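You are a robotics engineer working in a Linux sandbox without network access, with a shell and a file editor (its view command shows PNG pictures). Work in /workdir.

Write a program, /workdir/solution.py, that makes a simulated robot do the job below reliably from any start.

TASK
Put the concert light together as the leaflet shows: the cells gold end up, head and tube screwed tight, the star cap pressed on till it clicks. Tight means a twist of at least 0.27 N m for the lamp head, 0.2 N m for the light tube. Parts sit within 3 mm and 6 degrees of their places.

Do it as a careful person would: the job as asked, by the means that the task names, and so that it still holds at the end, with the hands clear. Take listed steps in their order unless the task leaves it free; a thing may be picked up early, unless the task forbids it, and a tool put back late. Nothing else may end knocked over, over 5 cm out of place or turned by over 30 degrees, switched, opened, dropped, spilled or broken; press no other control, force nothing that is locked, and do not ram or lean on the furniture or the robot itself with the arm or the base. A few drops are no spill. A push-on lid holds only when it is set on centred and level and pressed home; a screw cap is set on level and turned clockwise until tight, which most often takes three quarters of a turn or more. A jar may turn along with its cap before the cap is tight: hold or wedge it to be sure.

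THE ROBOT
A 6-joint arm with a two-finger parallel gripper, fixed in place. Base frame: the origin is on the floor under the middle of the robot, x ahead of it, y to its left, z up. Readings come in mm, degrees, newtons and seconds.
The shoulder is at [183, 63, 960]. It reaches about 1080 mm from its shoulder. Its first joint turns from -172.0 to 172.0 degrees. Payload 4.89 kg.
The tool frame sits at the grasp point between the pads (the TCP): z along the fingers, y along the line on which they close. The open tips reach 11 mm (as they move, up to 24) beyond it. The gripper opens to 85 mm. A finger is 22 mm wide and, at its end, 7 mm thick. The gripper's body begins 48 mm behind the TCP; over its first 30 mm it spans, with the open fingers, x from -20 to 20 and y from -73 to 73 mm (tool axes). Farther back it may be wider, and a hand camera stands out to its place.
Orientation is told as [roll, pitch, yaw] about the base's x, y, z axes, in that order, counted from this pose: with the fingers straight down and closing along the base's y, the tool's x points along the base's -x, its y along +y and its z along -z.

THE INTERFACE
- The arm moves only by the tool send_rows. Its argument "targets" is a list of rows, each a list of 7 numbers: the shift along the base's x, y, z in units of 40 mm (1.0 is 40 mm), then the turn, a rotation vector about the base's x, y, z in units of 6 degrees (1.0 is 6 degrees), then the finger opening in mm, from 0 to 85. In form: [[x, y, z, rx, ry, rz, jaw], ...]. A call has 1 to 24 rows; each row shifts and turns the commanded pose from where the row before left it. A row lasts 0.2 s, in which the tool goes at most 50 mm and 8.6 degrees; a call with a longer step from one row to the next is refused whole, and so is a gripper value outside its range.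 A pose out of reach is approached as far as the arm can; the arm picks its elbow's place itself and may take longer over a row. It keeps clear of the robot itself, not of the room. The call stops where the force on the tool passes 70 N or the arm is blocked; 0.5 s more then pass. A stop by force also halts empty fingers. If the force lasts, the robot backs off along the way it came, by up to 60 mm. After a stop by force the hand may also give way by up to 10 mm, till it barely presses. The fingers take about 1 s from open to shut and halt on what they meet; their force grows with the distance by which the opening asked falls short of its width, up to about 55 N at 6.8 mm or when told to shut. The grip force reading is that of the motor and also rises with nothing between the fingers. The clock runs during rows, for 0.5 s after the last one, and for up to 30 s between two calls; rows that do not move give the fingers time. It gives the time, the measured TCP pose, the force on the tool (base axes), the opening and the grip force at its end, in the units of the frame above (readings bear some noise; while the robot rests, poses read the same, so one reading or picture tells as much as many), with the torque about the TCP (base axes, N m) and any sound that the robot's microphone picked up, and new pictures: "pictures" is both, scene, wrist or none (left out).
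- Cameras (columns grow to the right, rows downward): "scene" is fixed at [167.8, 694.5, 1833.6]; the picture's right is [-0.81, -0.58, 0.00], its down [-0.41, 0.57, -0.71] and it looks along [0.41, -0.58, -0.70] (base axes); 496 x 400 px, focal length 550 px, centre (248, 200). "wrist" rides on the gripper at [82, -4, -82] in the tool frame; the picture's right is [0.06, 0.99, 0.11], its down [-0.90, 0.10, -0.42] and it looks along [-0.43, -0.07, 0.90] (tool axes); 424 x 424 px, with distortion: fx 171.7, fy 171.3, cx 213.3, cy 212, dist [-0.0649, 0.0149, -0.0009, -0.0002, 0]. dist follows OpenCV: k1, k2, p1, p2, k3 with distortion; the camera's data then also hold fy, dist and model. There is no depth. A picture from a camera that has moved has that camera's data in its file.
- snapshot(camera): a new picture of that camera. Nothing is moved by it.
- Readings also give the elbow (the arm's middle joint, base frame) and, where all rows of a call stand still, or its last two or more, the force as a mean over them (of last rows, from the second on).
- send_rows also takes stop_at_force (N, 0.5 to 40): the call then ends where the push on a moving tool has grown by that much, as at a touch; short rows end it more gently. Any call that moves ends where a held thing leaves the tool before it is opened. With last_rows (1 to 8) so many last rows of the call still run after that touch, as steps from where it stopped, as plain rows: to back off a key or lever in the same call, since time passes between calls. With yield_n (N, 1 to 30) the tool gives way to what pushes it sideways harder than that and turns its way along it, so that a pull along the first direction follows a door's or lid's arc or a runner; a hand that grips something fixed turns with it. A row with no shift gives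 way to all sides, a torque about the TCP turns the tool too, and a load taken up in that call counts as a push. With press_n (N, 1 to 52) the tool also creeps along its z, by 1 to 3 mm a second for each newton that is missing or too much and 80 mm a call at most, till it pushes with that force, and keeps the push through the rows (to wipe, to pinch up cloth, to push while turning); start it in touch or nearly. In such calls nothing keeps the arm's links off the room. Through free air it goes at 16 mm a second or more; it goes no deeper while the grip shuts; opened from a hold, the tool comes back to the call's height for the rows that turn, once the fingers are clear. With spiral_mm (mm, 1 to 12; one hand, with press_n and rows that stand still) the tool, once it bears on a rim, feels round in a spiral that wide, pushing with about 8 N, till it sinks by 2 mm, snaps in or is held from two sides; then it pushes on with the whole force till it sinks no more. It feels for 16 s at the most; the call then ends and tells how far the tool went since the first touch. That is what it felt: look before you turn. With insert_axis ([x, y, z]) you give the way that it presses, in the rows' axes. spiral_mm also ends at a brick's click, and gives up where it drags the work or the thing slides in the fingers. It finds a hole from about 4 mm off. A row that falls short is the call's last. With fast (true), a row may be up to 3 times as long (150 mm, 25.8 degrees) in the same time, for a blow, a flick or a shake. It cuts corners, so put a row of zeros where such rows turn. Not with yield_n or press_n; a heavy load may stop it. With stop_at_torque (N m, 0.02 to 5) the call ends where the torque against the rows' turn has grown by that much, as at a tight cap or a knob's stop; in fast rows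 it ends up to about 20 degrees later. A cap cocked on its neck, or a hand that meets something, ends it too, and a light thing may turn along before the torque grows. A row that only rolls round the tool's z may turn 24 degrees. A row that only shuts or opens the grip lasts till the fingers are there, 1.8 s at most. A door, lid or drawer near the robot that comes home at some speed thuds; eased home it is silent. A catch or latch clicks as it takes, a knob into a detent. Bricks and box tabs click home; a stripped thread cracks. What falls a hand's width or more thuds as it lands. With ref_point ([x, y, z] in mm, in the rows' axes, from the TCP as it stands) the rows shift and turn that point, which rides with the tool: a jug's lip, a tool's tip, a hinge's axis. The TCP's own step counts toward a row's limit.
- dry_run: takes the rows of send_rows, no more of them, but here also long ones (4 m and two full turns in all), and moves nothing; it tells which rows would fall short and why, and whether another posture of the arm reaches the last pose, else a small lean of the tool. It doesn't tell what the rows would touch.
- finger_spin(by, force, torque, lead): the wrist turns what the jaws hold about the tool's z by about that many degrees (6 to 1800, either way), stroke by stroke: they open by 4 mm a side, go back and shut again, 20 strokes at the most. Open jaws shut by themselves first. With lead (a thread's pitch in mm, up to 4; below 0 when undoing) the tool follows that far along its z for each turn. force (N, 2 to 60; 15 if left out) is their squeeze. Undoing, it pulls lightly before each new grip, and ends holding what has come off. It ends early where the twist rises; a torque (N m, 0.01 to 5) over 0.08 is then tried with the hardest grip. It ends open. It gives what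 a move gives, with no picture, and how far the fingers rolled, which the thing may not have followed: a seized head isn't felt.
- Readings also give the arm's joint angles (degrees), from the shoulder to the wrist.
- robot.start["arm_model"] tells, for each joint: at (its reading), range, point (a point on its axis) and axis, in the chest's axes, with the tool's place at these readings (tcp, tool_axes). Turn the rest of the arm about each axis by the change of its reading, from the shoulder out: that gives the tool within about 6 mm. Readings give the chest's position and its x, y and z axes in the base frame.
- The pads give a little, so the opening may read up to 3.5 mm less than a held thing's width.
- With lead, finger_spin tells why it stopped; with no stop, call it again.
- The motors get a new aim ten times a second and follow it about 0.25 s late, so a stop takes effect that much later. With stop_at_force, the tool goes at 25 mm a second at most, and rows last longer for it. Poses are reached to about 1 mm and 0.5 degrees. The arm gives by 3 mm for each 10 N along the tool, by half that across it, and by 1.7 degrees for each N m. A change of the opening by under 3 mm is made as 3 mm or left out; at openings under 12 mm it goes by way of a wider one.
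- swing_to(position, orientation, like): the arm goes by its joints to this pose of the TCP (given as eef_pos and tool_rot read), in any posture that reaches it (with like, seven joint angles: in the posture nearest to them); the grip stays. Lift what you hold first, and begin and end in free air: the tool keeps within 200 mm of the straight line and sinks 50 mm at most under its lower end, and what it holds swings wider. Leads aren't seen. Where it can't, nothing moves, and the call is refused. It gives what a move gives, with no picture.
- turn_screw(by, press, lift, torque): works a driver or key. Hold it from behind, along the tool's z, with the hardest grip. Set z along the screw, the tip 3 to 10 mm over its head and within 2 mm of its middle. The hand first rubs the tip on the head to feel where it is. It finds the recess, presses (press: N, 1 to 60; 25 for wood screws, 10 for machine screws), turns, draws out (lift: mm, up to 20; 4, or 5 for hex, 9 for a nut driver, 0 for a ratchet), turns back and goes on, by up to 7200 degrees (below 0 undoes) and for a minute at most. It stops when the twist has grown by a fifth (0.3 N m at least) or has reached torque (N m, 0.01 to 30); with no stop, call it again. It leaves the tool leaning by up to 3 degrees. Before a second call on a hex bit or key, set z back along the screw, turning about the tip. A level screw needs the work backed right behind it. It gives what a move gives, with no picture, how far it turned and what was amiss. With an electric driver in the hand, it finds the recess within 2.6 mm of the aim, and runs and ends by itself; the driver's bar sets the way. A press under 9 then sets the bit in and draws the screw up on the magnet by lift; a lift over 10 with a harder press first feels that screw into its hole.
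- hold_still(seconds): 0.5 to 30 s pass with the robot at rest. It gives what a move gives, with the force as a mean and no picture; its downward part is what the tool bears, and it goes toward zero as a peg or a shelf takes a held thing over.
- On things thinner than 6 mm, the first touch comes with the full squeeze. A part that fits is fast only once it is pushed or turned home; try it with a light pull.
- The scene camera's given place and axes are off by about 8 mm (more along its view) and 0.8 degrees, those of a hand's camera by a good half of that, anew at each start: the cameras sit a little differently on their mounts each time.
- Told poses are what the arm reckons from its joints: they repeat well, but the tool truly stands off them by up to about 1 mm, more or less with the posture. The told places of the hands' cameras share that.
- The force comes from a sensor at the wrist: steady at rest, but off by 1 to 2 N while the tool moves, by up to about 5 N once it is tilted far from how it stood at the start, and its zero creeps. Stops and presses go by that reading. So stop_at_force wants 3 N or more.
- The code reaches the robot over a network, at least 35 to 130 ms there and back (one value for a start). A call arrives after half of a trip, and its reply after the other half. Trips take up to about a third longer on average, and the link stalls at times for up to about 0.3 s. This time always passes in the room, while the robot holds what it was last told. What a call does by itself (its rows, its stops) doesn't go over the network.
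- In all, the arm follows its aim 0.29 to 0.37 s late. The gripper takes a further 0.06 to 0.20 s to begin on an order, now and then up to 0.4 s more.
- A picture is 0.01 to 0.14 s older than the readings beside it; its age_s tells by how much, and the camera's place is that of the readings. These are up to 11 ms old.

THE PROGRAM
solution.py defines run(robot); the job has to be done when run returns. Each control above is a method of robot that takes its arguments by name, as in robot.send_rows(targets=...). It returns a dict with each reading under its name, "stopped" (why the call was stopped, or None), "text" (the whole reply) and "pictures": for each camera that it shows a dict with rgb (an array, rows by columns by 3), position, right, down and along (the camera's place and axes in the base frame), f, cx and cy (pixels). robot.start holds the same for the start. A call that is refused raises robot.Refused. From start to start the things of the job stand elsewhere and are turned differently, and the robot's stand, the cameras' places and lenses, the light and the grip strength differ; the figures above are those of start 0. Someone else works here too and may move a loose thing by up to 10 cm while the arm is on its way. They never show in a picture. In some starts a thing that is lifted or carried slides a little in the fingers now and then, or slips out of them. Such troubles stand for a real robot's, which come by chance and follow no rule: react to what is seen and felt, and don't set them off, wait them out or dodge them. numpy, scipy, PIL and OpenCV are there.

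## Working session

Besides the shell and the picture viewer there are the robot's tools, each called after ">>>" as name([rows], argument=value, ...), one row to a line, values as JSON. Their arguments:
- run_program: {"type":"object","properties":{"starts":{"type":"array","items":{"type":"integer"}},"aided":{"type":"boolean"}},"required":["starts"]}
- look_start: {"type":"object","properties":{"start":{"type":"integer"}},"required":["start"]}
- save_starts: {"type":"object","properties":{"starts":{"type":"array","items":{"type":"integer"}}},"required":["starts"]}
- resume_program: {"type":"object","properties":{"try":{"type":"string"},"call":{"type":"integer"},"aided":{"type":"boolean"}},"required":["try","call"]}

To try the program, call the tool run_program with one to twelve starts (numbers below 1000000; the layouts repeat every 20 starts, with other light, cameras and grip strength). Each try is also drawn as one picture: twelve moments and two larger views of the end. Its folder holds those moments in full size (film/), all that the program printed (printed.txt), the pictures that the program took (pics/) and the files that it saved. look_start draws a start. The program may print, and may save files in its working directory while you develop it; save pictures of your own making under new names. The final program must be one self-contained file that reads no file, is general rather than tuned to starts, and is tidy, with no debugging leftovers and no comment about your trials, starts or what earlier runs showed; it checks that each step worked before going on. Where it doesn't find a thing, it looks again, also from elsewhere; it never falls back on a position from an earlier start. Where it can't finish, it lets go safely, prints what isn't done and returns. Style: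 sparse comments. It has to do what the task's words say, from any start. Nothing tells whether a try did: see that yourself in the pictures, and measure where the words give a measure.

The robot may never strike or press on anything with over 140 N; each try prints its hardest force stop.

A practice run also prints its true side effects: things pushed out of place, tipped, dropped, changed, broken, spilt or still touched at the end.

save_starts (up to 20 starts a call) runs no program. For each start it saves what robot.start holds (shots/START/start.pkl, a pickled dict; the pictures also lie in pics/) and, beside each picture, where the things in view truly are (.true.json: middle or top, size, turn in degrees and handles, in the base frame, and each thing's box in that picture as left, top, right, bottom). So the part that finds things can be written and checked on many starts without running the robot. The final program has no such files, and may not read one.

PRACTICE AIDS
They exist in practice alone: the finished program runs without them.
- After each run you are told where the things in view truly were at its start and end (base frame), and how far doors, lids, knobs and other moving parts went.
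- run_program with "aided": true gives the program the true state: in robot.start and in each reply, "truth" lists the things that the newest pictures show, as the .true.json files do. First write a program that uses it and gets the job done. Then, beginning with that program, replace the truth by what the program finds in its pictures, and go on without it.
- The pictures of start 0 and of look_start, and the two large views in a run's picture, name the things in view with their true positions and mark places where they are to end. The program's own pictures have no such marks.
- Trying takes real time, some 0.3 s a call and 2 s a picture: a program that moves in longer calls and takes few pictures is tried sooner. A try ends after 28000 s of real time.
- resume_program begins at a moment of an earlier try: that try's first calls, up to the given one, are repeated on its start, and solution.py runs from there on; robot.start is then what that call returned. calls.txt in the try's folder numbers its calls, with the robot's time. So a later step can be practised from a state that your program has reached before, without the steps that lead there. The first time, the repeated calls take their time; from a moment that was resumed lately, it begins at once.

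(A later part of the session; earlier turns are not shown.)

```bash
cd /workdir && cat src/d_part.py src/e_view.py
```

```text
# At scale 1, from the foot up: where each section ends, its radius and its colour.
SECTIONS = {"cell": [(32.7, 5.05, "green"), (43.0, 5.05, "gold")],
            "rod": [(95.0, 7.7, "purple")],
            "head": [(34.0, 18.85, "pink"), (44.0, 13.5, "grey")],
            "tube": [(16.2, 16.8, "grey"), (108.0, 16.8, "lilac")],
            "cap": [(6.2, 13.3, "pink"), (17.5, 16.7, "pink")],
            "grip": [(79.6, 16.5, "grey"), (90.0, 15.6, "black")]}
# The holes in a part's top: how many, how far off its axis, and their radius.
HOLES = {"grip": (3, 7.5, 5.35), "head": (1, 0.0, 8.2), "tube": (1, 0.0, 14.2)}


@dataclass
class Part:
    kind: str
    foot: np.ndarray
    axis: np.ndarray
    scale: float
    spin: float = 0.0
    sunk: float = 0.0

    @property
    def sections(self):
        ends = [0.0] + [s[0] * self.scale for s in SECTIONS[self.kind]]
        return [(a, b, s[1] * self.scale, s[2]) for a, b, s in zip(ends, ends[1:], SECTIONS[self.kind])]

    @property
    def length(self):
        return self.sections[-1][1]

    @property
    def radius(self):
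        return max(s[2] for s in self.sections)

    @property
    def top(self):
        return self.foot + self.axis * self.length

    @property
    def middle(self):
        return self.foot + self.axis * self.length / 2

    @property
    def lying(self):
        return abs(self.axis[2]) < 0.5

    @property
    def upright(self):
        return self.axis[2] > 0.5

    def around(self, angles):
        u = unit(np.cross(UP if self.lying else [0, 1, 0], self.axis))
        return heading(angles)[..., :2] @ [u, np.cross(self.axis, u)]

    def holes(self):
        count, off, _ = HOLES.get(self.kind, (0, 0, 0))
        return self.top + self.around(self.spin + 120.0 * np.arange(count)) * off * self.scale

    @cached_property
    def hull(self):
        ring = self.around(np.arange(0, 360, 20)) * self.radius
        return (np.linspace(self.foot, self.top, int(self.length / 7) + 2)[:, None] + ring).reshape(-1, 3)

    def overlaps(self, other):
        own, others = (np.linspace(p.foot, p.top, 9)[2:-2, :2] for p in (self, other))
        return norm(own[:, None] - others, axis=2).min() < 0.7 * (self.radius + other.radius)

    def moved(self, shift):
        return replace(self, foot=self.foot + shift)

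    def carried(self, R, p):
        return replace(self, foot=R @ self.foot + p, axis=R @ self.axis)

    def varied(self, change):
        """Shifted, tilted about its middle, spun and scaled."""
        axis, scale = turn(change[3:6]) @ self.axis, self.scale + change[7]
        foot = self.middle + change[:3] - axis * self.length / 2 * scale / self.scale
        return replace(self, foot=foot, axis=axis, scale=scale, spin=self.spin + change[6])

    def outline(self, eye):
        """Points on the rims and flanks as seen from there, and the way that the edge runs at each."""
        off = np.cross(self.axis, np.cross(eye - self.foot, self.axis))
        rims = [(centre, HOLES[self.kind][2] * self.scale) for centre in self.holes()]
        points, ways = [], []
        for a, b, radius, _ in self.sections:
            rims += [(self.foot + self.axis * h, radius) for h in (a, b)]
            near = min(0.9, radius / norm(off))
            heights = np.linspace(a, b, int((b - a) / self.scale / 2.5 + 2.1))[1:-1, None]
            for side in (-1, 1):
                out = near * unit(off) + side * np.sqrt(1 - near ** 2) * np.cross(self.axis, unit(off))
                points.append(self.foot + radius * out + heights * self.axis)
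                ways.append(self.axis + 0 * heights)
        for centre, radius in rims:
            out = self.around(np.linspace(0, 360, int(2 * radius / self.scale + 10.15), endpoint=False))
            points.append(centre + radius * out)
            ways.append(np.cross(self.axis, out))
        return np.concatenate(points), np.concatenate(ways)

    def covers(self, points, eye, margin):
        """For each section, which of the points it hides from the eye."""
        start, way = points - self.foot, unit(eye - points)
        height, climb = start @ self.axis, way @ self.axis + 1e-9
        start, way = start - np.outer(height, self.axis), way - np.outer(climb, self.axis)
        nearest = -(start * way).sum(1) / ((way * way).sum(1) + 1e-9)
        hidden = []
        for a, b, radius, _ in self.sections:
            low, high = np.sort([(max(a, self.sunk) - height) / climb, (b - height) / climb], axis=0)
            t = np.clip(nearest, np.maximum(low, 0), high)
            hidden.append((b > self.sunk) & (high > 0.3) & (norm(start + t[:, None] * way, axis=1) < radius + margin))
        return np.array(hidden)

    def patches(self, eye):
        """Points across the part's picture and just round it, each with the section that shows there, or -1."""
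        way = unit(self.middle - eye)
        across = unit(np.cross(way, self.axis))
        wide, long, step = self.radius + 6, self.radius + self.length / 2 + 6, np.sqrt(self.radius * self.length) / 8
        grid = np.mgrid[-wide:wide:step, -long:long:step].reshape(2, -1).T
        points = self.middle + grid @ [across, np.cross(way, across)]
        behind = eye + 3 * (points - eye)
        inside = self.covers(behind, eye, -0.8)
        farness = [abs((a + b) / 2 - (eye - self.foot) @ self.axis) for a, b, _, _ in self.sections]
        section = np.where(inside.any(0), np.where(inside.T, farness, np.inf).argmin(1), -1)
        gap = cKDTree(grid[section >= 0]).query(grid)[0]
        kept = (gap == 0) | (abs(gap - 3 - step) <= step / 2)
        return points[kept], section[kept]


# Edges of a wide open finger, its link and the palm, in tool axes.
FINGER_EDGES = [((-10.9, 42.7, -23.5), (-10.9, 42.7, 4.5)), ((10.25, 43.5, 8.6), (10.25, 47.5, 8.95)),
                ((11.05, 49.2, -24.0), (11.05, 49.2, -6.0)), ((11.15, 43.95, -23.0), (11.15, 43.95, 6.0)),
                ((11.55, 44.7, -26.8), (11.55, 47.6, -26.8)), ((-5.9, 42.7, 11.2), (6.1, 42.4, 10.55)),
                ((10.7, 8.5, -48.6), (10.7, 14.0, -48.6)), ((17.35, 44.5, -49.4), (17.35, 39.1, -55.8))]
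# Middle and spread of each colour, as logarithms: red to blue, green to both, brightness to that of the table.
TONES = {"blue": ((-0.37, 0.03, 0.0), (0.09, 0.05, 0.5)), "wood": ((0.56, 0.1, 0.05), (0.18, 0.12, 0.45)),
         "pink": ((0.27, -0.33, 0.1), (0.12, 0.08, 0.5)), "purple": ((-0.25, -0.4, 0.1), (0.12, 0.1, 0.4)),
         "lilac": ((-0.03, -0.05, 0.55), (0.05, 0.025, 0.25)), "grey": ((0.03, 0.02, 0.25), (0.08, 0.03, 0.4)),
         "black": ((-0.04, 0.0, -0.95), (0.14, 0.06, 0.35)), "green": ((0.3, 0.5, -0.6), (0.3, 0.13, 0.45)),
         "gold": ((1.35, 0.35, -0.25), (0.45, 0.16, 0.45))}


def sample(image, pixels, how=cv2.INTER_LINEAR):
    grid = pixels.reshape(-1, *pixels.shape[-2:]).astype(np.float32)
    return cv2.remap(image, grid, None, how).reshape(pixels.shape[:-1] + image.shape[2:])


class View:
    """A picture of the hand's camera and the place from which it was taken."""

    def __init__(self, picture, arm, mount, grey):
        self.rgb = np.ascontiguousarray(picture["rgb"], np.uint8)
        self.K = np.array([[picture["f"], 0, picture["cx"]], [0, picture["fy"], picture["cy"]], [0, 0, 1]])
        self.dist = np.array(picture["dist"], float)
        self.told = np.array(picture["position"], float)
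        self.told_frame = Rotation.from_matrix([picture[k] for k in ("right", "down", "along")]).as_matrix()
        self.p, self.R, self.opening, self.grey = arm.p, arm.R, arm.opening, grey
        self.remount(mount)

    def remount(self, mount):
        self.eye = self.told + mount[:3] @ self.told_frame
        self.frame = turn(mount[3:]).T @ self.told_frame
        self.free = np.ones(self.rgb.shape[:2], np.float32)
        for low, high in list(zip(*hand_boxes(self.opening)))[:6] + [((5, -73, -80), (38, 73, -46))]:
            corners = np.array(np.meshgrid(*zip(low, high))).reshape(3, -1).T
            outline = self.project(corners @ self.R.T + self.p)
            cv2.fillConvexPoly(self.free, cv2.convexHull(outline.round().astype(np.int32)), 0)

    def project(self, points):
        x, y, z = np.moveaxis((points - self.eye) @ self.frame.T, -1, 0)
        z = np.maximum(z, np.hypot(x, y) / 2.2 + 1e-6)
        x, y = x / z, y / z
        k1, k2, p1, p2, k3 = self.dist
        r = x * x + y * y
        k = 1 + r * (k1 + r * (k2 + r * k3)) + 2 * (p1 * y + p2 * x)
        return np.stack([x * k + p2 * r, y * k + p1 * r], -1) * self.K.diagonal()[:2] + self.K[:2, 2]

    def clear(self, pixels):
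        return sample(self.free, pixels) > 0.99

    def edges(self, pixels, normals, reach):
        """The colour edges across a line of points: at which point, how far off it, how strong."""
        steps = np.arange(-reach - 1, reach + 1.01, 0.5)
        strip = sample(self.smooth, pixels[:, None] + steps[:, None] * normals[:, None], cv2.INTER_CUBIC)
        slope = norm(strip[:, 2:] - strip[:, :-2], axis=2)
        i, k = np.nonzero((slope[:, 1:-1] > slope[:, :-2]) & (slope[:, 1:-1] >= slope[:, 2:]))
        before, peak, after = slope[i, k], slope[i, k + 1], slope[i, k + 2]
        offset = steps[k + 2] + 0.25 * (after - before) / (2 * peak - before - after)
        contrast = (peak / (strip[i, k + 2].mean(1) + 40) / 0.13) ** 2
        return i, offset, contrast / (1 + contrast)

    @cached_property
    def smooth(self):
        return cv2.GaussianBlur(self.rgb.astype(np.float32), (0, 0), 0.7)

    @cached_property
    def colours(self):
        """For each colour, how likely each pixel is to have it."""
        red, green, blue = np.moveaxis(np.log((self.smooth + 2) / self.grey), -1, 0)
        tone = np.stack([red - blue, green - (red + blue) / 2, np.log(self.smooth.mean(2) + 2)], -1)
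        bluish = (tone[..., 0] < -0.18) & (tone[..., 1] > -0.18) & (tone[..., 2] > 3.6) & (self.free > 0)
        table = np.median(np.r_[tone[bluish], [[-0.37, 0.03, 4.5]] * 500], axis=0)
        middles = {name: np.add(middle, [0, 0, table[2]]) for name, (middle, _) in TONES.items()} | {"blue": table}
        odds = np.array([(1 + (((tone - middles[k]) / TONES[k][1]) ** 2).sum(2) / 8) ** -5.5 for k in TONES], np.float32)
        return dict(zip(TONES, odds / (odds.sum(0) + 1e-3)))


def calibrate(views):
    """Finds how the camera truly sits on the hand, and how it shows grey, by the open fingers."""
    view = copy(views[0])
    view.remount(np.zeros(6))
    view.smooth = np.mean([v.smooth for v in views], axis=0)
    ends = np.concatenate([np.multiply(FINGER_EDGES, [1, side, 1]) for side in (1, -1)]) @ view.R.T + view.p
    edges = [np.linspace(a, b, int(norm(b - a)) + 2) for a, b in ends]
    points, ahead = np.concatenate([e[:-1] for e in edges]), np.concatenate([e[1:] for e in edges])
    slope = cv2.GaussianBlur(np.hypot(*np.gradient(np.log(view.smooth.mean(2) + 20))), (0, 0), 1.0)
    shifts = np.mgrid[-14:15, -14:15, -22:23:2].reshape(3, -1).T
    best = sample(slope, view.project(points[::2] - (shifts @ view.frame)[:, None])).sum(1).argmax()
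    mount = np.r_[shifts[best], 0.0, 0.0, 0.0]

    def lines(view, change):
        view.remount(mount + change)
        return view.project(points), view.project(ahead)

    for reach in (3, 1.5):
        mount = mount + snap([view], lines, lambda *_: np.ones(len(points), bool), np.diag([3, 3, 3, 0.5, 0.5, 0.5]), reach)[0]
    strips = np.linspace([[11, 46.5, -23], [11, -46.5, -23]], [[11, 46.5, 4], [11, -46.5, 4]], 20) @ view.R.T + view.p
    return mount, np.median(sample(view.smooth, view.project(strips)), axis=0).mean(0)


def snap(views, lines, shown, freedom, reach):
    """Fits drawn lines to the edges in pictures. Gives the change and the share of the lines that lies on an edge.

    lines(view, change) gives pixels and their neighbours along the lines; each row of freedom is a likely change.
    """
    x = np.zeros(len(freedom))
    for widths in (np.geomspace(reach / 2, 0.6, 12), [0.8, 0.6, 0.5, 0.5, 0.5]):
        slopes, found, count = [], [], 0
        for view in views:
            pixels, ahead = lines(view, x @ freedom)
            seen = shown(view, x @ freedom)
            normals = unit(ahead - pixels)[:, ::-1] * [1, -1]
            if seen.any():
                i, offset, strength = view.edges(pixels[seen], normals[seen], 2 * widths[0] + 0.5)
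                found.append((i + count, offset, strength))
                slopes.append([((lines(view, x @ freedom + row / 20)[0] - pixels) * normals).sum(1)[seen] * 20 for row in freedom])
                count += seen.sum()
        if count < 20:
            return x @ freedom, 0.0
        i, offset, strength = (np.concatenate(c) for c in zip(*found))
        J, step = np.hstack(slopes).T[i], 0 * x
        for width in widths:
            weight = strength * np.exp(-0.5 * ((offset - J @ step) / width) ** 2)
            weight /= np.bincount(i, weight)[i] + 0.25
            step = np.linalg.solve((J.T * weight) @ J + np.eye(len(x)), J.T @ (weight * offset) - x)
        x = x + step
    return x @ freedom, weight.sum() / count


def fit(part, views, freedom, reach=6, others=()):
    def lines(view, change):
        points, ways = part.varied(change).outline(view.eye)
        return view.project(points), view.project(points + 0.2 * ways)

    def shown(view, change):
        now = part.varied(change)
        points = now.outline(view.eye)[0]
        hidden = now.covers(points, view.eye, -0.15).any(0) | ((points - now.foot) @ now.axis < now.sunk - 0.01)
        for other in others:
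            hidden |= other.covers(points, view.eye, 0.8).any(0)
        return ~hidden & view.clear(view.project(points))

    for reach in (reach, 2):
        change, support = snap(views, lines, shown, freedom, reach)
        part = part.varied(change)
    return part, support


def loose(across=0.0, up=0.0, tilt=0.0, swing=0.0, spin=0.0, scale=0.0):
    rows = np.diag([across, across, up, tilt, tilt, swing, spin, scale])
    return rows[rows.any(1)]


def likeness(part, views, shifts=np.zeros((1, 3)), others=()):
    """How well the pictures' colours agree with the part, at each shift of it."""
    total, count = 0.0, 1e-9
    for view in views:
        points, section = part.patches(view.eye)
        pixels = view.project(points + shifts[:, None])
        seen = view.clear(pixels)
        for other in others:
            seen &= ~other.covers(points, view.eye, 0.8).any(0)
        for k, (_, _, _, colour) in enumerate(part.sections):
            own = np.mean(section[section >= 0] == k) * (colour != "grey")
            total += (sample(view.colours[colour], pixels) * seen) @ ((section == k) - 0.7 * own * (section < 0))
        count += (0.95 * seen + 0.05) @ (section >= 0)
    return total / count
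```

```bash
cd /workdir && cat src/f_sight.py dev/hooks.py dev/lib.py; ls runs | tail -8
```

```text
ORDER = ["cell 1", "cell 2", "cell 3", "head", "rod", "tube", "cap"]
LOOKOUTS = [(440, -480), (460, -190), (480, 100), (730, 100), (730, -170), (680, -440)]
PLAN = np.moveaxis(np.mgrid[120:1300:3, -930:720:3, 0:1], 0, -1)[:, :, 0].astype(float)
# At scale 1: how high a part stands in its holder, and how deep.
HOLDERS = {"cell": (4.0, 18.0), "rod": (4.0, 18.0), "grip": (4.0, 36.0)}


def glow(views, colours, points):
    """How likely each picture shows one of the colours at the points, and whether it shows them at all."""
    pixels = [view.project(points) for view in views]
    seen = np.array([view.clear(at) for view, at in zip(views, pixels)])
    return seen * [sample(sum(view.colours[c] for c in colours), at) for view, at in zip(views, pixels)], seen


def largest(mask):
    labels = cv2.connectedComponents(cv2.morphologyEx(mask.astype(np.uint8), cv2.MORPH_OPEN, np.ones((15, 15))))[1]
    return labels == 1 + np.bincount(labels.ravel(), minlength=2)[1:].argmax()


class Sight:
    """Finds the things in the pictures of the hand's camera."""

    def __init__(self, arm, room):
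        self.arm, self.room = arm, room
        self.mount, self.grey, self.scale = np.zeros(6), None, 1.0
        self.bare = None
        self.wood = np.zeros(PLAN.shape[:2], bool)
        self.tower, self.surveys = [], 0

    def look(self):
        self.arm.send([np.zeros(6)])
        return View(self.arm.robot.snapshot(camera="wrist")["pictures"]["wrist"], self.arm, self.mount, self.grey)

    def look_from(self, q):
        self.room.travel(q, 85)
        return self.look()

    def circle(self, part):
        """Three pictures from round about, in which the camera's errors cancel."""
        arm = self.arm
        spot = np.r_[part.middle[:2], part.hull[:, 2].max() + 50]
        while (arm.posture(pose(spot + UP * 60, 0)) or (0, 0))[1] < 15 and norm(spot[:2]) > 600:
            spot = spot - 10 * heading(bearing(spot))
        square = arm.square(spot)
        poses = [pose(spot, square + angle) for angle in np.copysign(120, arm.q[5] - square) * np.array([1, 0, -1])]
        rise = self.room.lowest(np.linspace(poses[0], poses[2], 13), 85, 16)
        return [self.look_from(shifted(q, UP * rise)) for q in poses]

    def find_table(self, views):
        """Only at the table's height do its edges and the leaflet's foot fall together in all pictures."""
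        def sharpness(points):
            blue, seen = glow(views, ["blue"], points)
            slopes = np.nan_to_num(np.gradient(np.where(seen, blue, np.nan), axis=(1, 2)))
            count = np.maximum(seen.sum(0), 2)
            return (slopes.sum(1) ** 2 - (slopes ** 2).sum(1)).sum(0) / count / (count - 1)

        table = self.arm.chest[2] - 220
        for step, plan in ((15, PLAN[::5, ::5]), (2, PLAN[::2, ::2])):
            table = max(table + step * np.arange(-8, 9), key=lambda z: sharpness(plan + UP * z).sum())
        plan = PLAN + UP * table
        blue = glow(views, ["blue"], plan)[0].max(0) > 0.5
        top = cv2.fillConvexPoly(np.zeros(blue.shape, np.uint8), cv2.convexHull(cv2.findNonZero(largest(blue) * np.uint8(1))), 1)
        leaflet = largest(cv2.erode(top, np.ones((11, 11))) > blue)
        rim = (cv2.dilate(leaflet * np.uint8(1), np.ones((9, 9))) > 0) & (sharpness(plan) > 0.03)
        points, middle = plan[rim], plan[leaflet].mean(0)
        normals = heading(np.arange(0.0, 360.0))
        depths = (middle - points) @ normals.T
        votes = np.array([np.convolve(np.histogram(d, 300, (0, 600))[0], [1, 2, 2, 2, 1], "same") for d in depths.T])
        angle, depth = np.unravel_index(votes.argmax(), votes.shape)
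        foot = points[abs(depths[:, angle] - 2 * depth - 1) < 6]
        along = np.cross(UP, normals[angle])
        left, right = np.percentile((foot - foot.mean(0)) @ along, [0, 100])
        rise = (right - left) * (0.459 * normals[angle] + 0.632 * UP)
        sheet = foot.mean(0) + np.linspace(left, right, 45)[:, None, None] * along + np.linspace(0, 1.03, 35)[:, None] * rise
        self.room.table, self.room.fixtures["leaflet"] = table, sheet.reshape(-1, 3)
        self.bare = top > leaflet

    def postures(self, kind):
        """The ways in which a part may rest, each as a list of parts with their middles over the origin."""
        lift, sunk = np.multiply(HOLDERS.get(kind, (0, 0)), self.scale)
        part = Part(kind, UP * (self.room.table + lift), UP, self.scale, sunk=sunk)
        yield [part]
        if kind not in HOLDERS:
            yield [replace(part, foot=part.top, axis=-UP)]
        for floor in {0, lift + sunk} if kind != "grip" else ():
            middle = UP * (self.room.table + floor + part.radius)
            yield [Part(kind, middle - axis * part.length / 2, axis, self.scale) for axis in heading(np.arange(0.0, 360, 12))]

    def guesses(self, kind, views, area):
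        """Parts laid over the blotches of their most telling colour."""
        shifts = np.mgrid[-2:3, -2:3, 0:1].reshape(3, -1).T * (2.0 if kind in ("cell", "rod") else 4.0)
        for models in self.postures(kind):
            first = models[0]
            a, b, _, colour = first.sections[0 if kind == "head" or kind == "cell" and first.lying else -1]
            mark = (max(a, first.sunk) + b) / 2
            odds, seen = glow(views, [colour], PLAN + UP * (first.foot + mark * first.axis))
            share = odds.sum(0) / (seen.sum(0) + 0.5) * area
            labels = cv2.connectedComponents(np.uint8(share > 0.3))[1]
            mass = np.bincount(labels.ravel(), share.ravel() ** 3)[1:]
            for label in 1 + np.argsort(-mass)[:8 if kind == "cell" else 3]:
                centre = PLAN[labels == label].mean(0)
                parts = [replace(m, foot=centre + m.foot * UP - mark * m.axis * (1 - UP)) for m in models]
                scores = np.array([likeness(part, views, shifts) for part in parts])
                i, k = np.unravel_index(scores.argmax(), scores.shape)
                if scores[i, k] > 0.2:
                    yield parts[i].moved(shifts[k])

    def spot(self, names, views, area):
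        """Looks for parts of one kind in an area of the table, and notes those that are there."""
        parts, found = self.room.parts, []
        for name in names:
            parts.pop(name, None)
        others = list(parts.values())
        for guess in self.guesses(names[0].split()[0], views, area):
            part, support = fit(guess, views, loose(across=3, up=1.5, swing=5 * guess.lying), 4, others)
            score = likeness(part, views, others=others)[0] + support - ((part.foot - guess.foot)[2] / 14) ** 2
            found.append((score, part))
        log('   spot', names, [(round(s, 2), p.middle.round(1), p.axis.round(2)) for s, p in sorted(found, key=lambda f: -f[0])[:len(names) + 1]])
        names = list(names)
        for score, part in sorted(found, key=lambda f: -f[0]):
            if names and score > 0.65 and not any(part.overlaps(other) for other in parts.values()):
                parts[names.pop(0)] = part

    def chart_wood(self, views, area):
        """Notes where the rack and the grip's block are."""
        plan = PLAN + UP * (self.room.table + 22 * self.scale)
        odds, seen = glow(views, ["wood", "gold"], plan)
        self.wood[area] = (odds.sum(0) > 0.6 * seen.sum(0))[area]
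        ring = self.room.parts["grip"].foot + heading(np.arange(0, 360, 10)) * 50 * self.scale
        self.room.fixtures["wood"] = np.r_[plan[::2, ::2][self.wood[::2, ::2]], ring + UP * 10, ring + UP * 28]

    def survey(self):
        """Looks over the whole table, from other places each time, for all parts that are not fitted yet."""
        room, views = self.room, []
        height = room.table + 250 if self.surveys % 2 else self.arm.chest[2] + 170
        for place in LOOKOUTS:
            q = pose(np.r_[place, height] + 50 * bool(self.surveys) * heading(100.0 * self.surveys), 0)
            views.append(self.look_from(shifted(q, UP * room.lowest([q], 85, 30))))
        self.surveys += 1
        if not self.tower:
            self.take_bearings(views)
        for name in set(ORDER) - set(self.tower):
            room.parts.pop(name, None)
        for kind in ("head", "tube", "cap", "rod", "cell"):
            names = [name for name in ORDER if name.startswith(kind) and name not in self.tower]
            if names:
                self.spot(names, views, self.bare)
        self.chart_wood(views, self.bare)

    def take_bearings(self, views):
        """Finds the camera's mount, the table, the grip and the size of the parts."""
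        parts = self.room.parts
        self.mount, self.grey = calibrate(views)
        for view in views:
            view.grey = self.grey
            view.remount(self.mount)
        self.find_table(views)
        for _ in range(2):
            self.spot(["grip"], views, self.bare)
            self.spot(["head"], views, self.bare)
            if "grip" not in parts or "head" not in parts:
                raise Setback("the grip and the lamp head were not both found")
            head = fit(parts["head"], views, loose(across=3, up=3, scale=0.04), 3)[0]
            self.scale = head.scale
            self.room.table = (head.hull[:, 2].min() + parts["grip"].top[2] - 94 * head.scale) / 2 + 0.6
        log('bearings', self.mount, 'scale', round(self.scale, 3), 'table', round(self.room.table, 1))
        self.tower = ["grip"]

    def find(self, name):
        """Measures a loose part from close by; if it isn't where it was, looks over the table again."""
        for attempt in range(4):
            if attempt:
                self.survey()
            last = self.room.parts.get(name)
            if last:
                views, distance = self.circle(last), norm((PLAN - last.middle)[..., :2], axis=2)
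                self.spot([name], views, self.bare & (distance < 14 + (last.length / 2 if last.lying else last.radius)))
                self.chart_wood(views, self.bare & (distance < 130))
                part = self.room.parts.get(name)
                if part and norm((part.middle - last.middle)[:2]) < 14:
                    log('found', name, err(self, part))
                    return part
        raise Setback(f"the {name} was not found")

    def still_there(self, part):
        view = self.look()
        now, support = fit(part, [view], loose(across=3, swing=3 * part.lying), 8)
        log('   still', (now.middle - part.middle), round(support, 2), likeness(part, [view]))
        return norm(now.middle - part.middle) < 2.5 and support + likeness(now, [view])[0] > (0.3 if part.kind == "tube" else 0.55)

    def in_hand(self, held):
        """The held part as it now sits in the tool's axes, for it may have slid down."""
        view = self.look()
        part, freedom, fits = held.carried(view.R, view.p), loose(across=0.1, up=3), []
        for drop in (0, 4, 8, 12):
            now, support = fit(part.moved(-UP * drop), [view], freedom, 4)
            fits.append((support + likeness(now, [view])[0] / 2 - abs(now.foot - part.foot)[2] / 150, now))
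        score, now = max(fits, key=lambda f: f[0])
        log('   in hand', held.kind, now.foot - part.foot, round(score, 2), err(self, part))
        return held.moved((now.foot - part.foot) * UP @ view.R)

    def inspect(self, expected):
        """Measures the parts of the tower that are given by name; those that aren't seen come back as None."""
        parts = {name: self.room.parts[name] for name in self.tower} | expected
        views, seen = self.circle(max(parts.values(), key=lambda p: p.top[2])), {}
        for name, part in expected.items():
            others = [other for key, other in parts.items() if key != name and other.top[2] > part.top[2] - 3]
            spins = (0, 30, 60, 90) if len(parts) == 1 else (0,)
            freedom = loose(across=2, up=2, tilt=0.3, spin=5 * (name == "grip"))
            now, support = max((fit(replace(part, spin=part.spin + spin), views, freedom, 5, others) for spin in spins), key=lambda f: f[1])
            colour = likeness(now, views, others=others)[0]
            log('   inspect', name, now.top - part.top, 'spin', round(now.spin - part.spin), round(support, 2), round(colour, 2), err(self, now))
            seen[name] = now if support > 0.3 and (colour > 0.3 or name == "tube") else None
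        return seen



# ---- development hooks ----
import pickle as _pk, sys as _sys, time as _time, traceback as _tb
np.set_printoptions(precision=2, suppress=True, linewidth=200)
_LOG = open('log.txt', 'w'); _CALLS = open('moves.txt', 'w')
def log(*a):
    print(f'[{_Spy.n}]', *a, file=_LOG, flush=True)
_NAMES = {'cell': 'slim cell', 'rod': 'glitter rod', 'head': 'lamp head', 'tube': 'light tube', 'cap': 'star cap', 'grip': 'light grip'}
def err(sight, part):
    T = [t for t in _Spy.truth or [] if t['name'] == _NAMES[part.kind]]
    if not T: return ''
    t = min(T, key=lambda t: norm(t['centre'] - part.middle))
    return 'err %s tilt %d' % ((part.middle - t['centre']).round(1), t['tilt'])
def rel(arm, kind):
    if not _Spy.truth: return ''
    names = {'head': ('lamp head', 'light grip'), 'tube': ('light tube', 'lamp head')}[kind]
    T = {t['name']: t for t in arm.robot._r.snapshot(camera='wrist').get('truth') or []}
    _Spy.n += 1
    if not all(n in T for n in names): return 'rel ?'
    return 'rel %d low %d' % (wrap(T[names[0]]['yaw'] - T[names[1]]['yaw']), T[names[1]]['yaw'])
_MODEL = {'at': [-2.1, 2.77, 0.0, 91.45, 94.26, 90.01, -2.01], 'range': [[-170.0, 170.0], [-95.0, 112.0], [0.0, 0.0], [2.0, 164.0], [-66.0, 273.0], [-170.0, 170.0], [-175.0, 175.0]], 'point': [[60.0, 0.0, 0.0], [65.1, 137.9, 0.0], [65.1, 137.9, 0.0], [80.8, 6.2, 424.5], [471.4, -8.1, 395.7], [476.1, 118.8, 395.7], [576.1, 115.1, 295.7]], 'axis': [[0.0, 0.0, 1.0], [0.0367, 0.9993, 0.0], [0.0, 0.0, 0.0], [0.0367, 0.9993, 0.0], [-0.0367, -0.9993, 0.0], [-0.9993, 0.0367, -0.0008], [0.0008, -0.0002, -1.0]], 'slides': [False, False, False, False, False, False, False], 'tcp': [576.2, 115.1, 153.7], 'tool_axes': [[-1.0, 0.0016, -0.0008], [0.0016, 1.0, -0.0002], [0.0008, -0.0002, -1.0]]}
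class _Spy:
    n = 0; truth = None
    def __init__(s, r):
        s._r = r; s.start = dict(r.start); s.start.setdefault('arm_model', _MODEL); s.Refused = r.Refused; s.last = r.start; s.k = 0
    def __getattr__(s, name):
        f = getattr(s._r, name)
        def call(**kw):
            r = f(**kw); _Spy.n += 1
            st = [fr.name for fr in _tb.extract_stack() if fr.filename == _tb.extract_stack()[-1].filename or True]
            st = [n for n in st[st.index('run') + 2:-1] if n not in ('send', 'look', 'attempt', 'look_from', '<lambda>', '<listcomp>')]
            if 'eef_pos' in r:
                s.last = r
                extra = [l[:90] for l in r['text'].split('\n') if l.split(':')[0] not in ('time', 'eef_pos', 'tool_rot', 'contact_force', 'torque', 'opening', 'grasp_force', 'joint angles', 'elbow', 'chest position', 'chest axes', 'mean force', "joints allow a turn about the tool's z of")]
                print(_Spy.n, '.'.join(st), r['time'], r['eef_pos'], r['tool_rot'], 'F', r['contact_force'], 'T', r['torque'], 'o', r['opening'], extra or '', file=_CALLS, flush=True)
                for l in extra:
                    if l.startswith('heard'): log('   ', l)
            if 'wrist' in (r.get('pictures') or {}):
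                _pk.dump(dict(pic=r['pictures']['wrist'], p=np.array(s.last['eef_pos']), R=Rotation.from_euler('xyz', s.last['tool_rot'], degrees=True).as_matrix() @ DOWNWARD,
                              truth=r.get('truth'), opening=s.last['opening'], stack=st, call=_Spy.n), open(f"{s.k:03d}_{'.'.join(st[:3])}.pkl", 'wb'))
                s.k += 1
                _Spy.truth = r.get('truth')
            return r
        return call
_run = run
def run(robot):
    t = _time.process_time()
    try:
        _run(_Spy(robot))
    finally:
        log('cpu', round(_time.process_time() - t))
import pickle,glob,sys,time,os,json
from types import SimpleNamespace as NS
from PIL import Image
for f in ('a_head','b_arm','c_room','d_part','e_view','f_sight'):
    if os.path.exists(f'/workdir/src/{f}.py'): exec(compile(open(f'/workdir/src/{f}.py').read(),f,'exec'))
np.set_printoptions(precision=2,suppress=True,linewidth=200)
RUNS=sorted(glob.glob('/workdir/runs/04[23]_*'),key=lambda s:int(s.split('start')[1]))
def log(*a): pass
def load(f,mount=np.zeros(6),grey=None):
    d=pickle.load(open(f,'rb'))
    v=View(d['pic'],NS(p=d['p'],R=d['R'],opening=d['opening']),mount,grey); v.truth=d['truth']; v.file=f
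    return v
def files(run,pat): return sorted(glob.glob(f'{run}/*{pat}*.pkl'))
def save(rows,name='m1'):
    w=max(r.shape[1] for r in rows)
    Image.fromarray(np.vstack([np.pad(r,((0,0),(0,w-r.shape[1]),(0,0))) for r in rows]).astype(np.uint8)).save(f'/workdir/pics/{name}.png')
MOUNT=pickle.load(open('/workdir/dev/mounts2.pkl','rb'))
NAMES = {'cell': 'slim cell', 'rod': 'glitter rod', 'head': 'lamp head', 'tube': 'light tube', 'cap': 'star cap', 'grip': 'light grip'}
def views(r,pat): return [load(f,*MOUNT[r]) for f in files(r,pat)]
def truth(V,name): 
    for v in V[::-1]:
        T=[t for t in v.truth if t['name']==NAMES.get(name,name)]
        if T: return T
def crop(v,c,half,size=200,marks=None,gamma=.7):
    p=v.project(np.array(c,float)); h=half*v.K[0,0]/((c-v.eye)@v.frame[2]); k=size/2/h
    A=np.array([[k,0,size/2-.5-k*p[0]],[0,k,size/2-.5-k*p[1]]])
    im=cv2.warpAffine((255*(v.rgb/255)**gamma).astype(np.uint8),A,(size,size),flags=cv2.INTER_CUBIC)
    if marks is not None:
        for x,y in (v.project(marks)*k+A[:,2]).round().astype(int):
            if 0<=x<size-1 and 0<=y<size-1: im[y:y+1+(size>250),x:x+1+(size>250)]=[255,255,0]
    return im
def scale_of(r):
    V=views(r,'survey'); return sum(max(truth(V,k)[0]['size']) for k in ('tube','rod','grip','cell holder'))/(108+95+90+170)
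def tpart(t,kind,s):
    c=np.array(t['centre']); lying=t['tilt']>45
    axis=heading(t['yaw']-90.) if lying else UP
    c[2]=(c[2]+sum(t['foot_top_z']))/3
    return Part(kind,c-axis*{'cell':44,'rod':95,'head':44,'tube':108,'cap':18,'grip':90}[kind]*s/2,axis,s,t['yaw']+90,s*{'cell':18,'rod':18,'grip':36}.get(kind,0))
def shown_pts(p,v,others=()):
    P=p.outline(v.eye)[0]; h=p.covers(P,v.eye,-.15).any(0)|((P-p.foot)@p.axis<p.sunk-.01)
    for o in others: h|=o.covers(P,v.eye,.8).any(0)
    return P[~h&(sample(v.free,v.project(P))>.99)]
PATS=(('grip','fit_cell.measure'),('cell','fit_cell.take.find'),('head','fit_head.take.find'),('rod','fit_rod.take.find'),('tube','fit_tube.take.find'),('cap','fit_cap.take.find'))
047_start13
047_start15
048_start6
049_start6
050_start6
051_start18
052_start14
052_start19
```

```bash
cd /workdir && sed 's/np.float64//g; s/array//g' runs/052_start14/log.txt | grep -E 'stroke|tighten'; grep -n 'tighten' runs/052_start14/moves.txt | sed -n 1,60p | cut -c1-220
```

```text
[265]    stroke head 1.3 tw 0.02 rel 139 low -89
[278]    stroke head 1.3 tw -0.01 rel -160 low -90
[291]    stroke head 1.3 tw 0.02 rel -82 low -108
[306]    stroke head 0.2 tw 0.04 rel -88 low -40
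[318]    stroke head 0.3 tw 0.03 rel -94 low 27
[331]    stroke head 0.1 tw 0.06 rel -99 low 92
[344]    stroke head 0.0 tw 0.06 rel -102 low 156
[366]    tighten 1.0 lean 7.2 F [-3.  6. 10.] tw 0.25 rel -109 low 151
[371]    tighten 1.0 lean 7.4 F [-1.  5. 11.] tw 0.06 rel -108 low 140
[377]    tighten 1.0 lean 7.8 F [ 1.  6. 10.] tw 0.28 rel -114 low 134
[382]    tighten 1.0 lean 8.0 F [ 3.  5. 12.] tw 0.11 rel -114 low 122
[407]    tighten 1.3 lean 7.6 F [-6.  8. 10.] tw 0.19 rel -117 low 114
[413]    tighten 1.3 lean 8.8 F [-5. 11.  9.] tw 0.05 rel -118 low 105
[419]    tighten 1.3 lean 9.5 F [-2. 15. 11.] tw 0.28 rel -121 low 99
[424]    tighten 1.3 lean 9.8 F [ 5. 16. 10.] tw 0.24 rel -123 low 93
[450]    tighten 1.6 lean 8.0 F [-4. 12. 13.] tw 0.01 rel -123 low 86
[456]    tighten 1.6 lean 8.7 F [-2. 17. 10.] tw 0.26 rel -126 low 80
[461]    tighten 1.6 lean 9.1 F [ 5. 16. 10.] tw 0.03 rel -127 low 70
[466]    tighten 1.6 lean 9.0 F [ 7. 16. 11.] tw 0.27 rel -129 low 61
[494]    tighten 1.6 lean 8.7 F [-1. 14. 11.] tw -0.06 rel -130 low 52
[500]    tighten 1.6 lean 9.7 F [ 4. 16.  9.] tw 0.23 rel -133 low 45
[505]    tighten 1.6 lean 9.8 F [ 9. 15. 11.] tw 0.06 rel -133 low 36
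[511]    tighten 1.6 lean 11.0 F [16. 18. 11.] tw 0.22 rel -135 low 28
[541]    tighten 1.9 lean 9.6 F [-6. 16. 10.] tw 0.33 rel -138 low 25
[547]    tighten 1.9 lean 10.7 F [ 1. 20. 10.] tw -0.02 rel -139 low 19
[552]    tighten 1.9 lean 10.9 F [ 9. 19. 12.] tw 0.13 rel -139 low 11
[557]    tighten 1.9 lean 10.9 F [16. 19. 11.] tw 0.48 rel -142 low 7
[681]    stroke tube 1.1 tw 0.01 rel -92 low -136
[694]    stroke tube 1.1 tw 0.01 rel -31 low -137
[707]    stroke tube 1.5 tw 0.03 rel 45 low -153
[720]    stroke tube 0.2 tw 0.03 rel 42 low -90
[732]    stroke tube 0.1 tw -0.01 rel 41 low -29
[745]    stroke tube 0.2 tw 0.02 rel 42 low 31
[757]    stroke tube 0.2 tw -0.02 rel 42 low 91
[779]    tighten 1.0 lean 7.4 F [ 1.  5. 11.] tw 0.06 rel 42 low 85
[784]    tighten 1.0 lean 7.5 F [ 2.  6. 11.] tw 0.12 rel 41 low 79
[789]    tighten 1.0 lean 7.7 F [ 3.  5. 12.] tw 0.01 rel 41 low 68
[794]    tighten 1.0 lean 7.2 F [ 6.  5. 11.] tw 0.13 rel 41 low 58
[817]    tighten 1.3 lean 6.7 F [-4.  5. 11.] tw 0.02 rel 41 low 49
[822]    tighten 1.3 lean 6.6 F [-2.  6. 12.] tw 0.18 rel 41 low 43
[828]    tighten 1.3 lean 7.3 F [-0.  9. 11.] tw 0.11 rel 41 low 40
[833]    tighten 1.3 lean 7.4 F [ 2. 10. 12.] tw -0.02 rel 41 low 32
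[855]    tighten 1.6 lean 6.3 F [-3.  8. 12.] tw 0.18 rel 41 low 25
[860]    tighten 1.6 lean 6.3 F [ 0.  8. 12.] tw -0.05 rel 41 low 18
[865]    tighten 1.6 lean 6.6 F [ 2. 10. 12.] tw 0.02 rel 41 low 12
[870]    tighten 1.6 lean 6.4 F [ 5. 12. 11.] tw 0.36 rel 41 low 6
[893]    tighten 1.6 lean 6.7 F [ 2.  7. 12.] tw -0.09 rel 41 low -4
[899]    tighten 1.6 lean 7.2 F [ 4. 10. 12.] tw 0.18 rel 41 low -10
[904]    tighten 1.6 lean 7.3 F [ 9. 11. 11.] tw 0.18 rel 41 low -14
[909]    tighten 1.6 lean 7.5 F [13.  9. 11.] tw -0.18 rel 41 low -21
[934]    tighten 1.9 lean 8.1 F [-4.  9. 10.] tw 0.2 rel 41 low -28
[940]    tighten 1.9 lean 8.9 F [ 1. 13. 12.] tw 0.44 rel 41 low -29
286:347 mount.fasten.tighten.regrip.grip 550.9 [630.4, -47.8, 853.2] [-0.4, -0.2, -168.3] F [-0.2, -0.2, 0.5] T [0.0, -0.03, -0.01] o 54.8 
287:348 mount.fasten.tighten.regrip.roll 554.1 [630.0, -48.1, 853.5] [0.7, -0.3, 71.9] F [-0.3, -0.1, 0.5] T [0.0, -0.06, -0.01] o 54.8 
288:349 mount.fasten.tighten.regrip.settle.follow 555.6 [629.9, -47.9, 854.0] [-0.3, 0.2, 71.4] F [0.2, -0.2, 1.0] T [0.01, 0.01, -0.01] o 54.8 
289:350 mount.fasten.tighten.regrip.feel 556.7 [629.9, -47.9, 854.0] [-0.3, 0.2, 71.4] F [0.1, -0.2, 0.6] T [0.0, 0.01, -0.02] o 54.8 
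290:351 mount.fasten.tighten.regrip.feel 557.9 [629.9, -47.9, 854.0] [-0.3, 0.2, 71.4] F [0.0, -0.5, 0.9] T [0.06, -0.01, -0.02] o 54.8 
291:352 mount.fasten.tighten.regrip.grip 560.0 [629.9, -47.9, 854.2] [-0.2, 0.2, 71.4] F [0.3, -0.3, 0.8] T [0.02, 0.0, -0.01] o 38.1 
292:353 mount.fasten.tighten 561.1 [629.5, -47.5, 854.2] [-0.5, 0.3, 71.4] F [-1.2, -0.1, 12.2] T [0.11, 0.18, 0.0] o 38.1 
293:354 mount.fasten.tighten 562.3 [628.5, -46.7, 854.1] [-1.2, 0.6, 71.4] F [-1.6, -1.0, 12.7] T [0.26, 0.28, -0.01] o 38.1 
294:355 mount.fasten.tighten 563.5 [628.0, -46.3, 854.4] [-1.8, 1.0, 71.5] F [-2.2, -0.6, 12.5] T [0.15, 0.24, 0.01] o 38.1 
295:356 mount.fasten.tighten 564.6 [625.9, -45.4, 854.7] [-3.0, 1.1, 71.4] F [-1.4, -1.3, 12.3] T [0.2, 0.27, -0.02] o 38.1 
296:357 mount.fasten.tighten 565.7 [624.7, -44.3, 854.9] [-3.8, 1.5, 71.4] F [-0.5, -1.7, 11.9] T [0.15, 0.29, -0.02] o 38.1 
297:358 mount.fasten.tighten 566.8 [623.6, -43.0, 855.0] [-4.6, 2.1, 71.2] F [-2.2, -2.5, 12.4] T [0.19, 0.28, -0.05] o 38.1 
298:359 mount.fasten.tighten 567.9 [622.9, -43.1, 854.9] [-4.9, 2.1, 71.3] F [-1.7, -1.0, 12.2] T [0.1, 0.26, -0.02] o 38.1 
299:360 mount.fasten.tighten 569.1 [622.0, -42.0, 855.0] [-5.9, 2.4, 71.1] F [1.2, -2.6, 14.4] T [0.22, 0.45, -0.01] o 38.1 
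300:361 mount.fasten.tighten 570.2 [621.2, -41.3, 855.0] [-6.5, 2.9, 71.0] F [2.1, -5.5, 12.6] T [0.24, 0.45, -0.01] o 38.1 
301:362 mount.fasten.tighten.roll 571.7 [620.8, -41.6, 855.3] [-7.1, 1.5, 60.0] F [2.3, -4.9, 12.3] T [0.06, 0.64, 0.4] o 38.1 
302:363 mount.fasten.tighten.feel 572.9 [620.8, -41.7, 855.2] [-7.1, 1.4, 59.5] F [2.7, -4.9, 12.0] T [0.18, 0.61, 0.24] o 38.1 
303:364 mount.fasten.tighten.feel 574.0 [620.8, -41.7, 855.2] [-7.1, 1.3, 59.4] F [2.8, -5.2, 11.8] T [0.25, 0.6, 0.2] o 38.1 
304:365 mount.fasten.tighten.feel 575.1 [620.8, -41.7, 855.2] [-7.1, 1.3, 59.4] F [2.9, -4.6, 11.9] T [0.17, 0.6, 0.15] o 38.1 
305:367 mount.fasten.tighten.roll 577.0 [621.6, -41.4, 854.9] [-7.2, 0.1, 47.7] F [1.1, -4.3, 12.1] T [0.1, 0.44, 0.27] o 38.1 
306:368 mount.fasten.tighten.feel 578.1 [621.8, -41.2, 854.8] [-7.3, 0.2, 47.4] F [1.7, -4.0, 11.6] T [0.1, 0.41, 0.08] o 38.1 
307:369 mount.fasten.tighten.feel 579.3 [621.6, -41.0, 854.8] [-7.4, 0.2, 47.2] F [1.2, -3.5, 12.0] T [0.11, 0.38, 0.01] o 38.1 
308:370 mount.fasten.tighten.feel 580.4 [621.6, -41.0, 854.8] [-7.4, 0.1, 47.1] F [1.5, -3.3, 11.8] T [0.09, 0.41, -0.05] o 38.1 
309:372 mount.fasten.tighten 581.6 [620.8, -40.5, 854.7] [-7.9, -0.1, 47.0] F [4.0, -4.5, 11.8] T [0.19, 0.52, -0.09] o 38.1 
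310:373 mount.fasten.tighten.roll 583.2 [620.6, -40.8, 854.8] [-7.7, -1.6, 36.4] F [2.9, -4.5, 11.4] T [0.2, 0.52, 0.54] o 38.1 
311:374 mount.fasten.tighten.feel 584.3 [620.7, -40.6, 854.8] [-7.7, -1.7, 35.7] F [3.6, -3.5, 11.5] T [0.14, 0.48, 0.28] o 38.1 
312:375 mount.fasten.tighten.feel 585.4 [620.8, -40.8, 854.7] [-7.6, -1.8, 35.6] F [3.4, -4.5, 11.6] T [0.29, 0.46, 0.24] o 38.1 
313:376 mount.fasten.tighten.feel 586.5 [620.8, -40.8, 854.7] [-7.6, -1.9, 35.5] F [3.2, -4.2, 11.8] T [0.26, 0.41, 0.21] o 38.1 
314:378 mount.fasten.tighten.roll 588.2 [621.1, -40.7, 854.7] [-7.2, -3.1, 24.4] F [3.7, -4.2, 13.6] T [0.29, 0.48, 0.44] o 38.1 
315:379 mount.fasten.tighten.feel 589.3 [621.1, -40.7, 854.6] [-7.3, -3.3, 23.9] F [3.1, -3.6, 13.5] T [0.26, 0.32, 0.18] o 38.1 
316:380 mount.fasten.tighten.feel 590.5 [621.1, -40.4, 854.6] [-7.4, -3.3, 23.7] F [3.0, -2.6, 13.7] T [0.2, 0.33, 0.05] o 38.1 
317:381 mount.fasten.tighten.feel 591.6 [621.2, -40.4, 854.6] [-7.3, -3.3, 23.6] F [3.9, -2.8, 13.2] T [0.25, 0.38, 0.0] o 38.1 
318:383 mount.fasten.tighten.move.follow 593.3 [628.8, -47.6, 853.7] [-1.3, -0.7, 23.4] F [1.8, -2.5, 9.7] T [-0.24, -0.2, 0.01] o 38.1 
319:384 mount.fasten.tighten.ease 594.4 [629.0, -47.8, 853.8] [-1.0, -0.6, 23.3] F [1.1, -1.8, 4.9] T [-0.17, -0.11, -0.01] o 38.1 
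320:385 mount.fasten.tighten.ease 595.5 [629.0, -47.9, 853.8] [-0.9, -0.5, 23.3] F [2.4, -2.3, 2.8] T [-0.22, -0.21, -0.02] o 38.1 
321:386 mount.fasten.tighten.regrip.grip 596.8 [628.4, -47.1, 852.9] [-0.4, -0.3, 23.3] F [0.5, -0.5, 1.3] T [0.07, 0.06, -0.02] o 54.8 
322:387 mount.fasten.tighten.regrip.roll 597.9 [628.5, -47.2, 852.8] [-0.4, -0.3, 46.5] F [0.4, -0.5, 0.8] T [0.07, 0.05, -0.01] o 54.8 
323:388 mount.fasten.tighten.regrip.settle.follow 599.5 [629.3, -47.6, 854.1] [-0.1, 0.2, 46.6] F [-0.1, -0.3, 0.8] T [0.03, -0.03, 0.01] o 54.8 
324:389 mount.fasten.tighten.regrip.settle.follow 601.0 [630.2, -48.5, 854.1] [-0.1, 0.2, 46.9] F [0.3, -0.1, 0.9] T [-0.01, 0.03, -0.03] o 54.8 
325:390 mount.fasten.tighten.regrip.feel 602.1 [630.2, -48.5, 854.1] [-0.1, 0.2, 46.9] F [0.3, -0.2, 0.9] T [0.02, 0.03, -0.02] o 54.8 
326:391 mount.fasten.tighten.regrip.feel 603.2 [630.3, -48.5, 854.1] [-0.1, 0.2, 46.9] F [0.0, -0.7, 1.2] T [0.09, -0.02, -0.02] o 54.8 
327:392 mount.fasten.tighten.regrip.grip 605.4 [630.2, -48.5, 854.2] [-0.1, 0.2, 46.9] F [0.3, -0.5, 0.8] T [0.07, 0.04, -0.02] o 38.3 
328:393 mount.fasten.tighten 606.5 [629.6, -47.7, 854.0] [-0.7, 0.2, 46.9] F [-1.5, 0.6, 12.1] T [0.01, 0.08, -0.01] o 38.3 
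329:394 mount.fasten.tighten 607.6 [629.5, -46.3, 853.8] [-1.2, 0.7, 46.9] F [-2.3, -1.5, 12.7] T [0.16, 0.09, 0.0] o 38.3 
330:395 mount.fasten.tighten 608.7 [629.1, -44.8, 854.0] [-2.2, 1.1, 46.8] F [-1.1, -2.4, 13.0] T [0.2, 0.18, 0.0] o 38.3 
331:396 mount.fasten.tighten 609.8 [628.7, -44.6, 854.1] [-2.6, 1.1, 46.8] F [-0.7, -1.5, 10.2] T [0.25, 0.18, 0.0] o 38.3 
332:397 mount.fasten.tighten 611.0 [628.1, -43.4, 854.3] [-3.6, 1.5, 46.7] F [-0.8, -2.4, 13.6] T [0.18, 0.18, -0.02] o 38.3 
333:398 mount.fasten.tighten 612.1 [627.0, -41.7, 854.6] [-4.7, 1.9, 46.5] F [-0.9, -3.3, 12.9] T [0.14, 0.08, -0.02] o 38.3 
334:399 mount.fasten.tighten 613.2 [626.7, -41.0, 854.4] [-5.2, 2.0, 46.4] F [-1.4, -4.8, 12.5] T [0.19, 0.13, -0.02] o 38.3 
335:400 mount.fasten.tighten 614.3 [626.5, -40.3, 854.7] [-5.6, 2.2, 46.3] F [-0.4, -5.2, 12.3] T [0.38, 0.11, -0.02] o 38.3 
336:401 mount.fasten.tighten 615.4 [625.2, -39.4, 854.8] [-6.3, 2.3, 46.5] F [-0.5, -7.0, 12.2] T [0.55, 0.13, 0.02] o 38.3 
337:402 mount.fasten.tighten 616.5 [624.5, -39.1, 854.7] [-7.0, 2.4, 46.2] F [-1.2, -9.4, 12.7] T [0.58, 0.17, -0.01] o 38.3 
338:403 mount.fasten.tighten.roll 618.1 [623.5, -39.2, 854.5] [-7.5, 1.5, 35.3] F [-1.2, -8.7, 12.2] T [0.25, 0.31, 0.42] o 38.3 
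339:404 mount.fasten.tighten.feel 619.2 [623.7, -39.3, 854.4] [-7.5, 1.4, 34.8] F [-0.6, -8.9, 12.1] T [0.31, 0.35, 0.21] o 38.3 
340:405 mount.fasten.tighten.feel 620.3 [623.7, -39.3, 854.4] [-7.5, 1.4, 34.6] F [-1.0, -8.5, 12.4] T [0.25, 0.25, 0.15] o 38.3 
341:406 mount.fasten.tighten.feel 621.5 [623.7, -39.3, 854.4] [-7.5, 1.4, 34.5] F [-0.3, -9.0, 12.3] T [0.34, 0.33, 0.08] o 38.3 
342:408 mount.fasten.tighten 622.8 [623.9, -38.5, 854.6] [-8.0, 1.8, 34.5] F [-1.9, -13.3, 14.9] T [0.44, 0.4, 0.06] o 38.3 
343:409 mount.fasten.tighten.roll 624.3 [623.8, -38.6, 854.3] [-8.7, 0.3, 23.3] F [-2.5, -12.1, 13.0] T [0.32, 0.38, 0.31] o 38.9 
344:410 mount.fasten.tighten.feel 625.4 [624.1, -38.5, 854.2] [-8.7, 0.2, 22.9] F [-1.1, -11.9, 12.1] T [0.21, 0.39, 0.1] o 38.9 
345:411 mount.fasten.tighten.feel 626.5 [623.8, -38.5, 854.2] [-8.8, -0.1, 22.7] F [-0.4, -11.1, 12.1] T [0.23, 0.24, -0.02] o 38.9 
```

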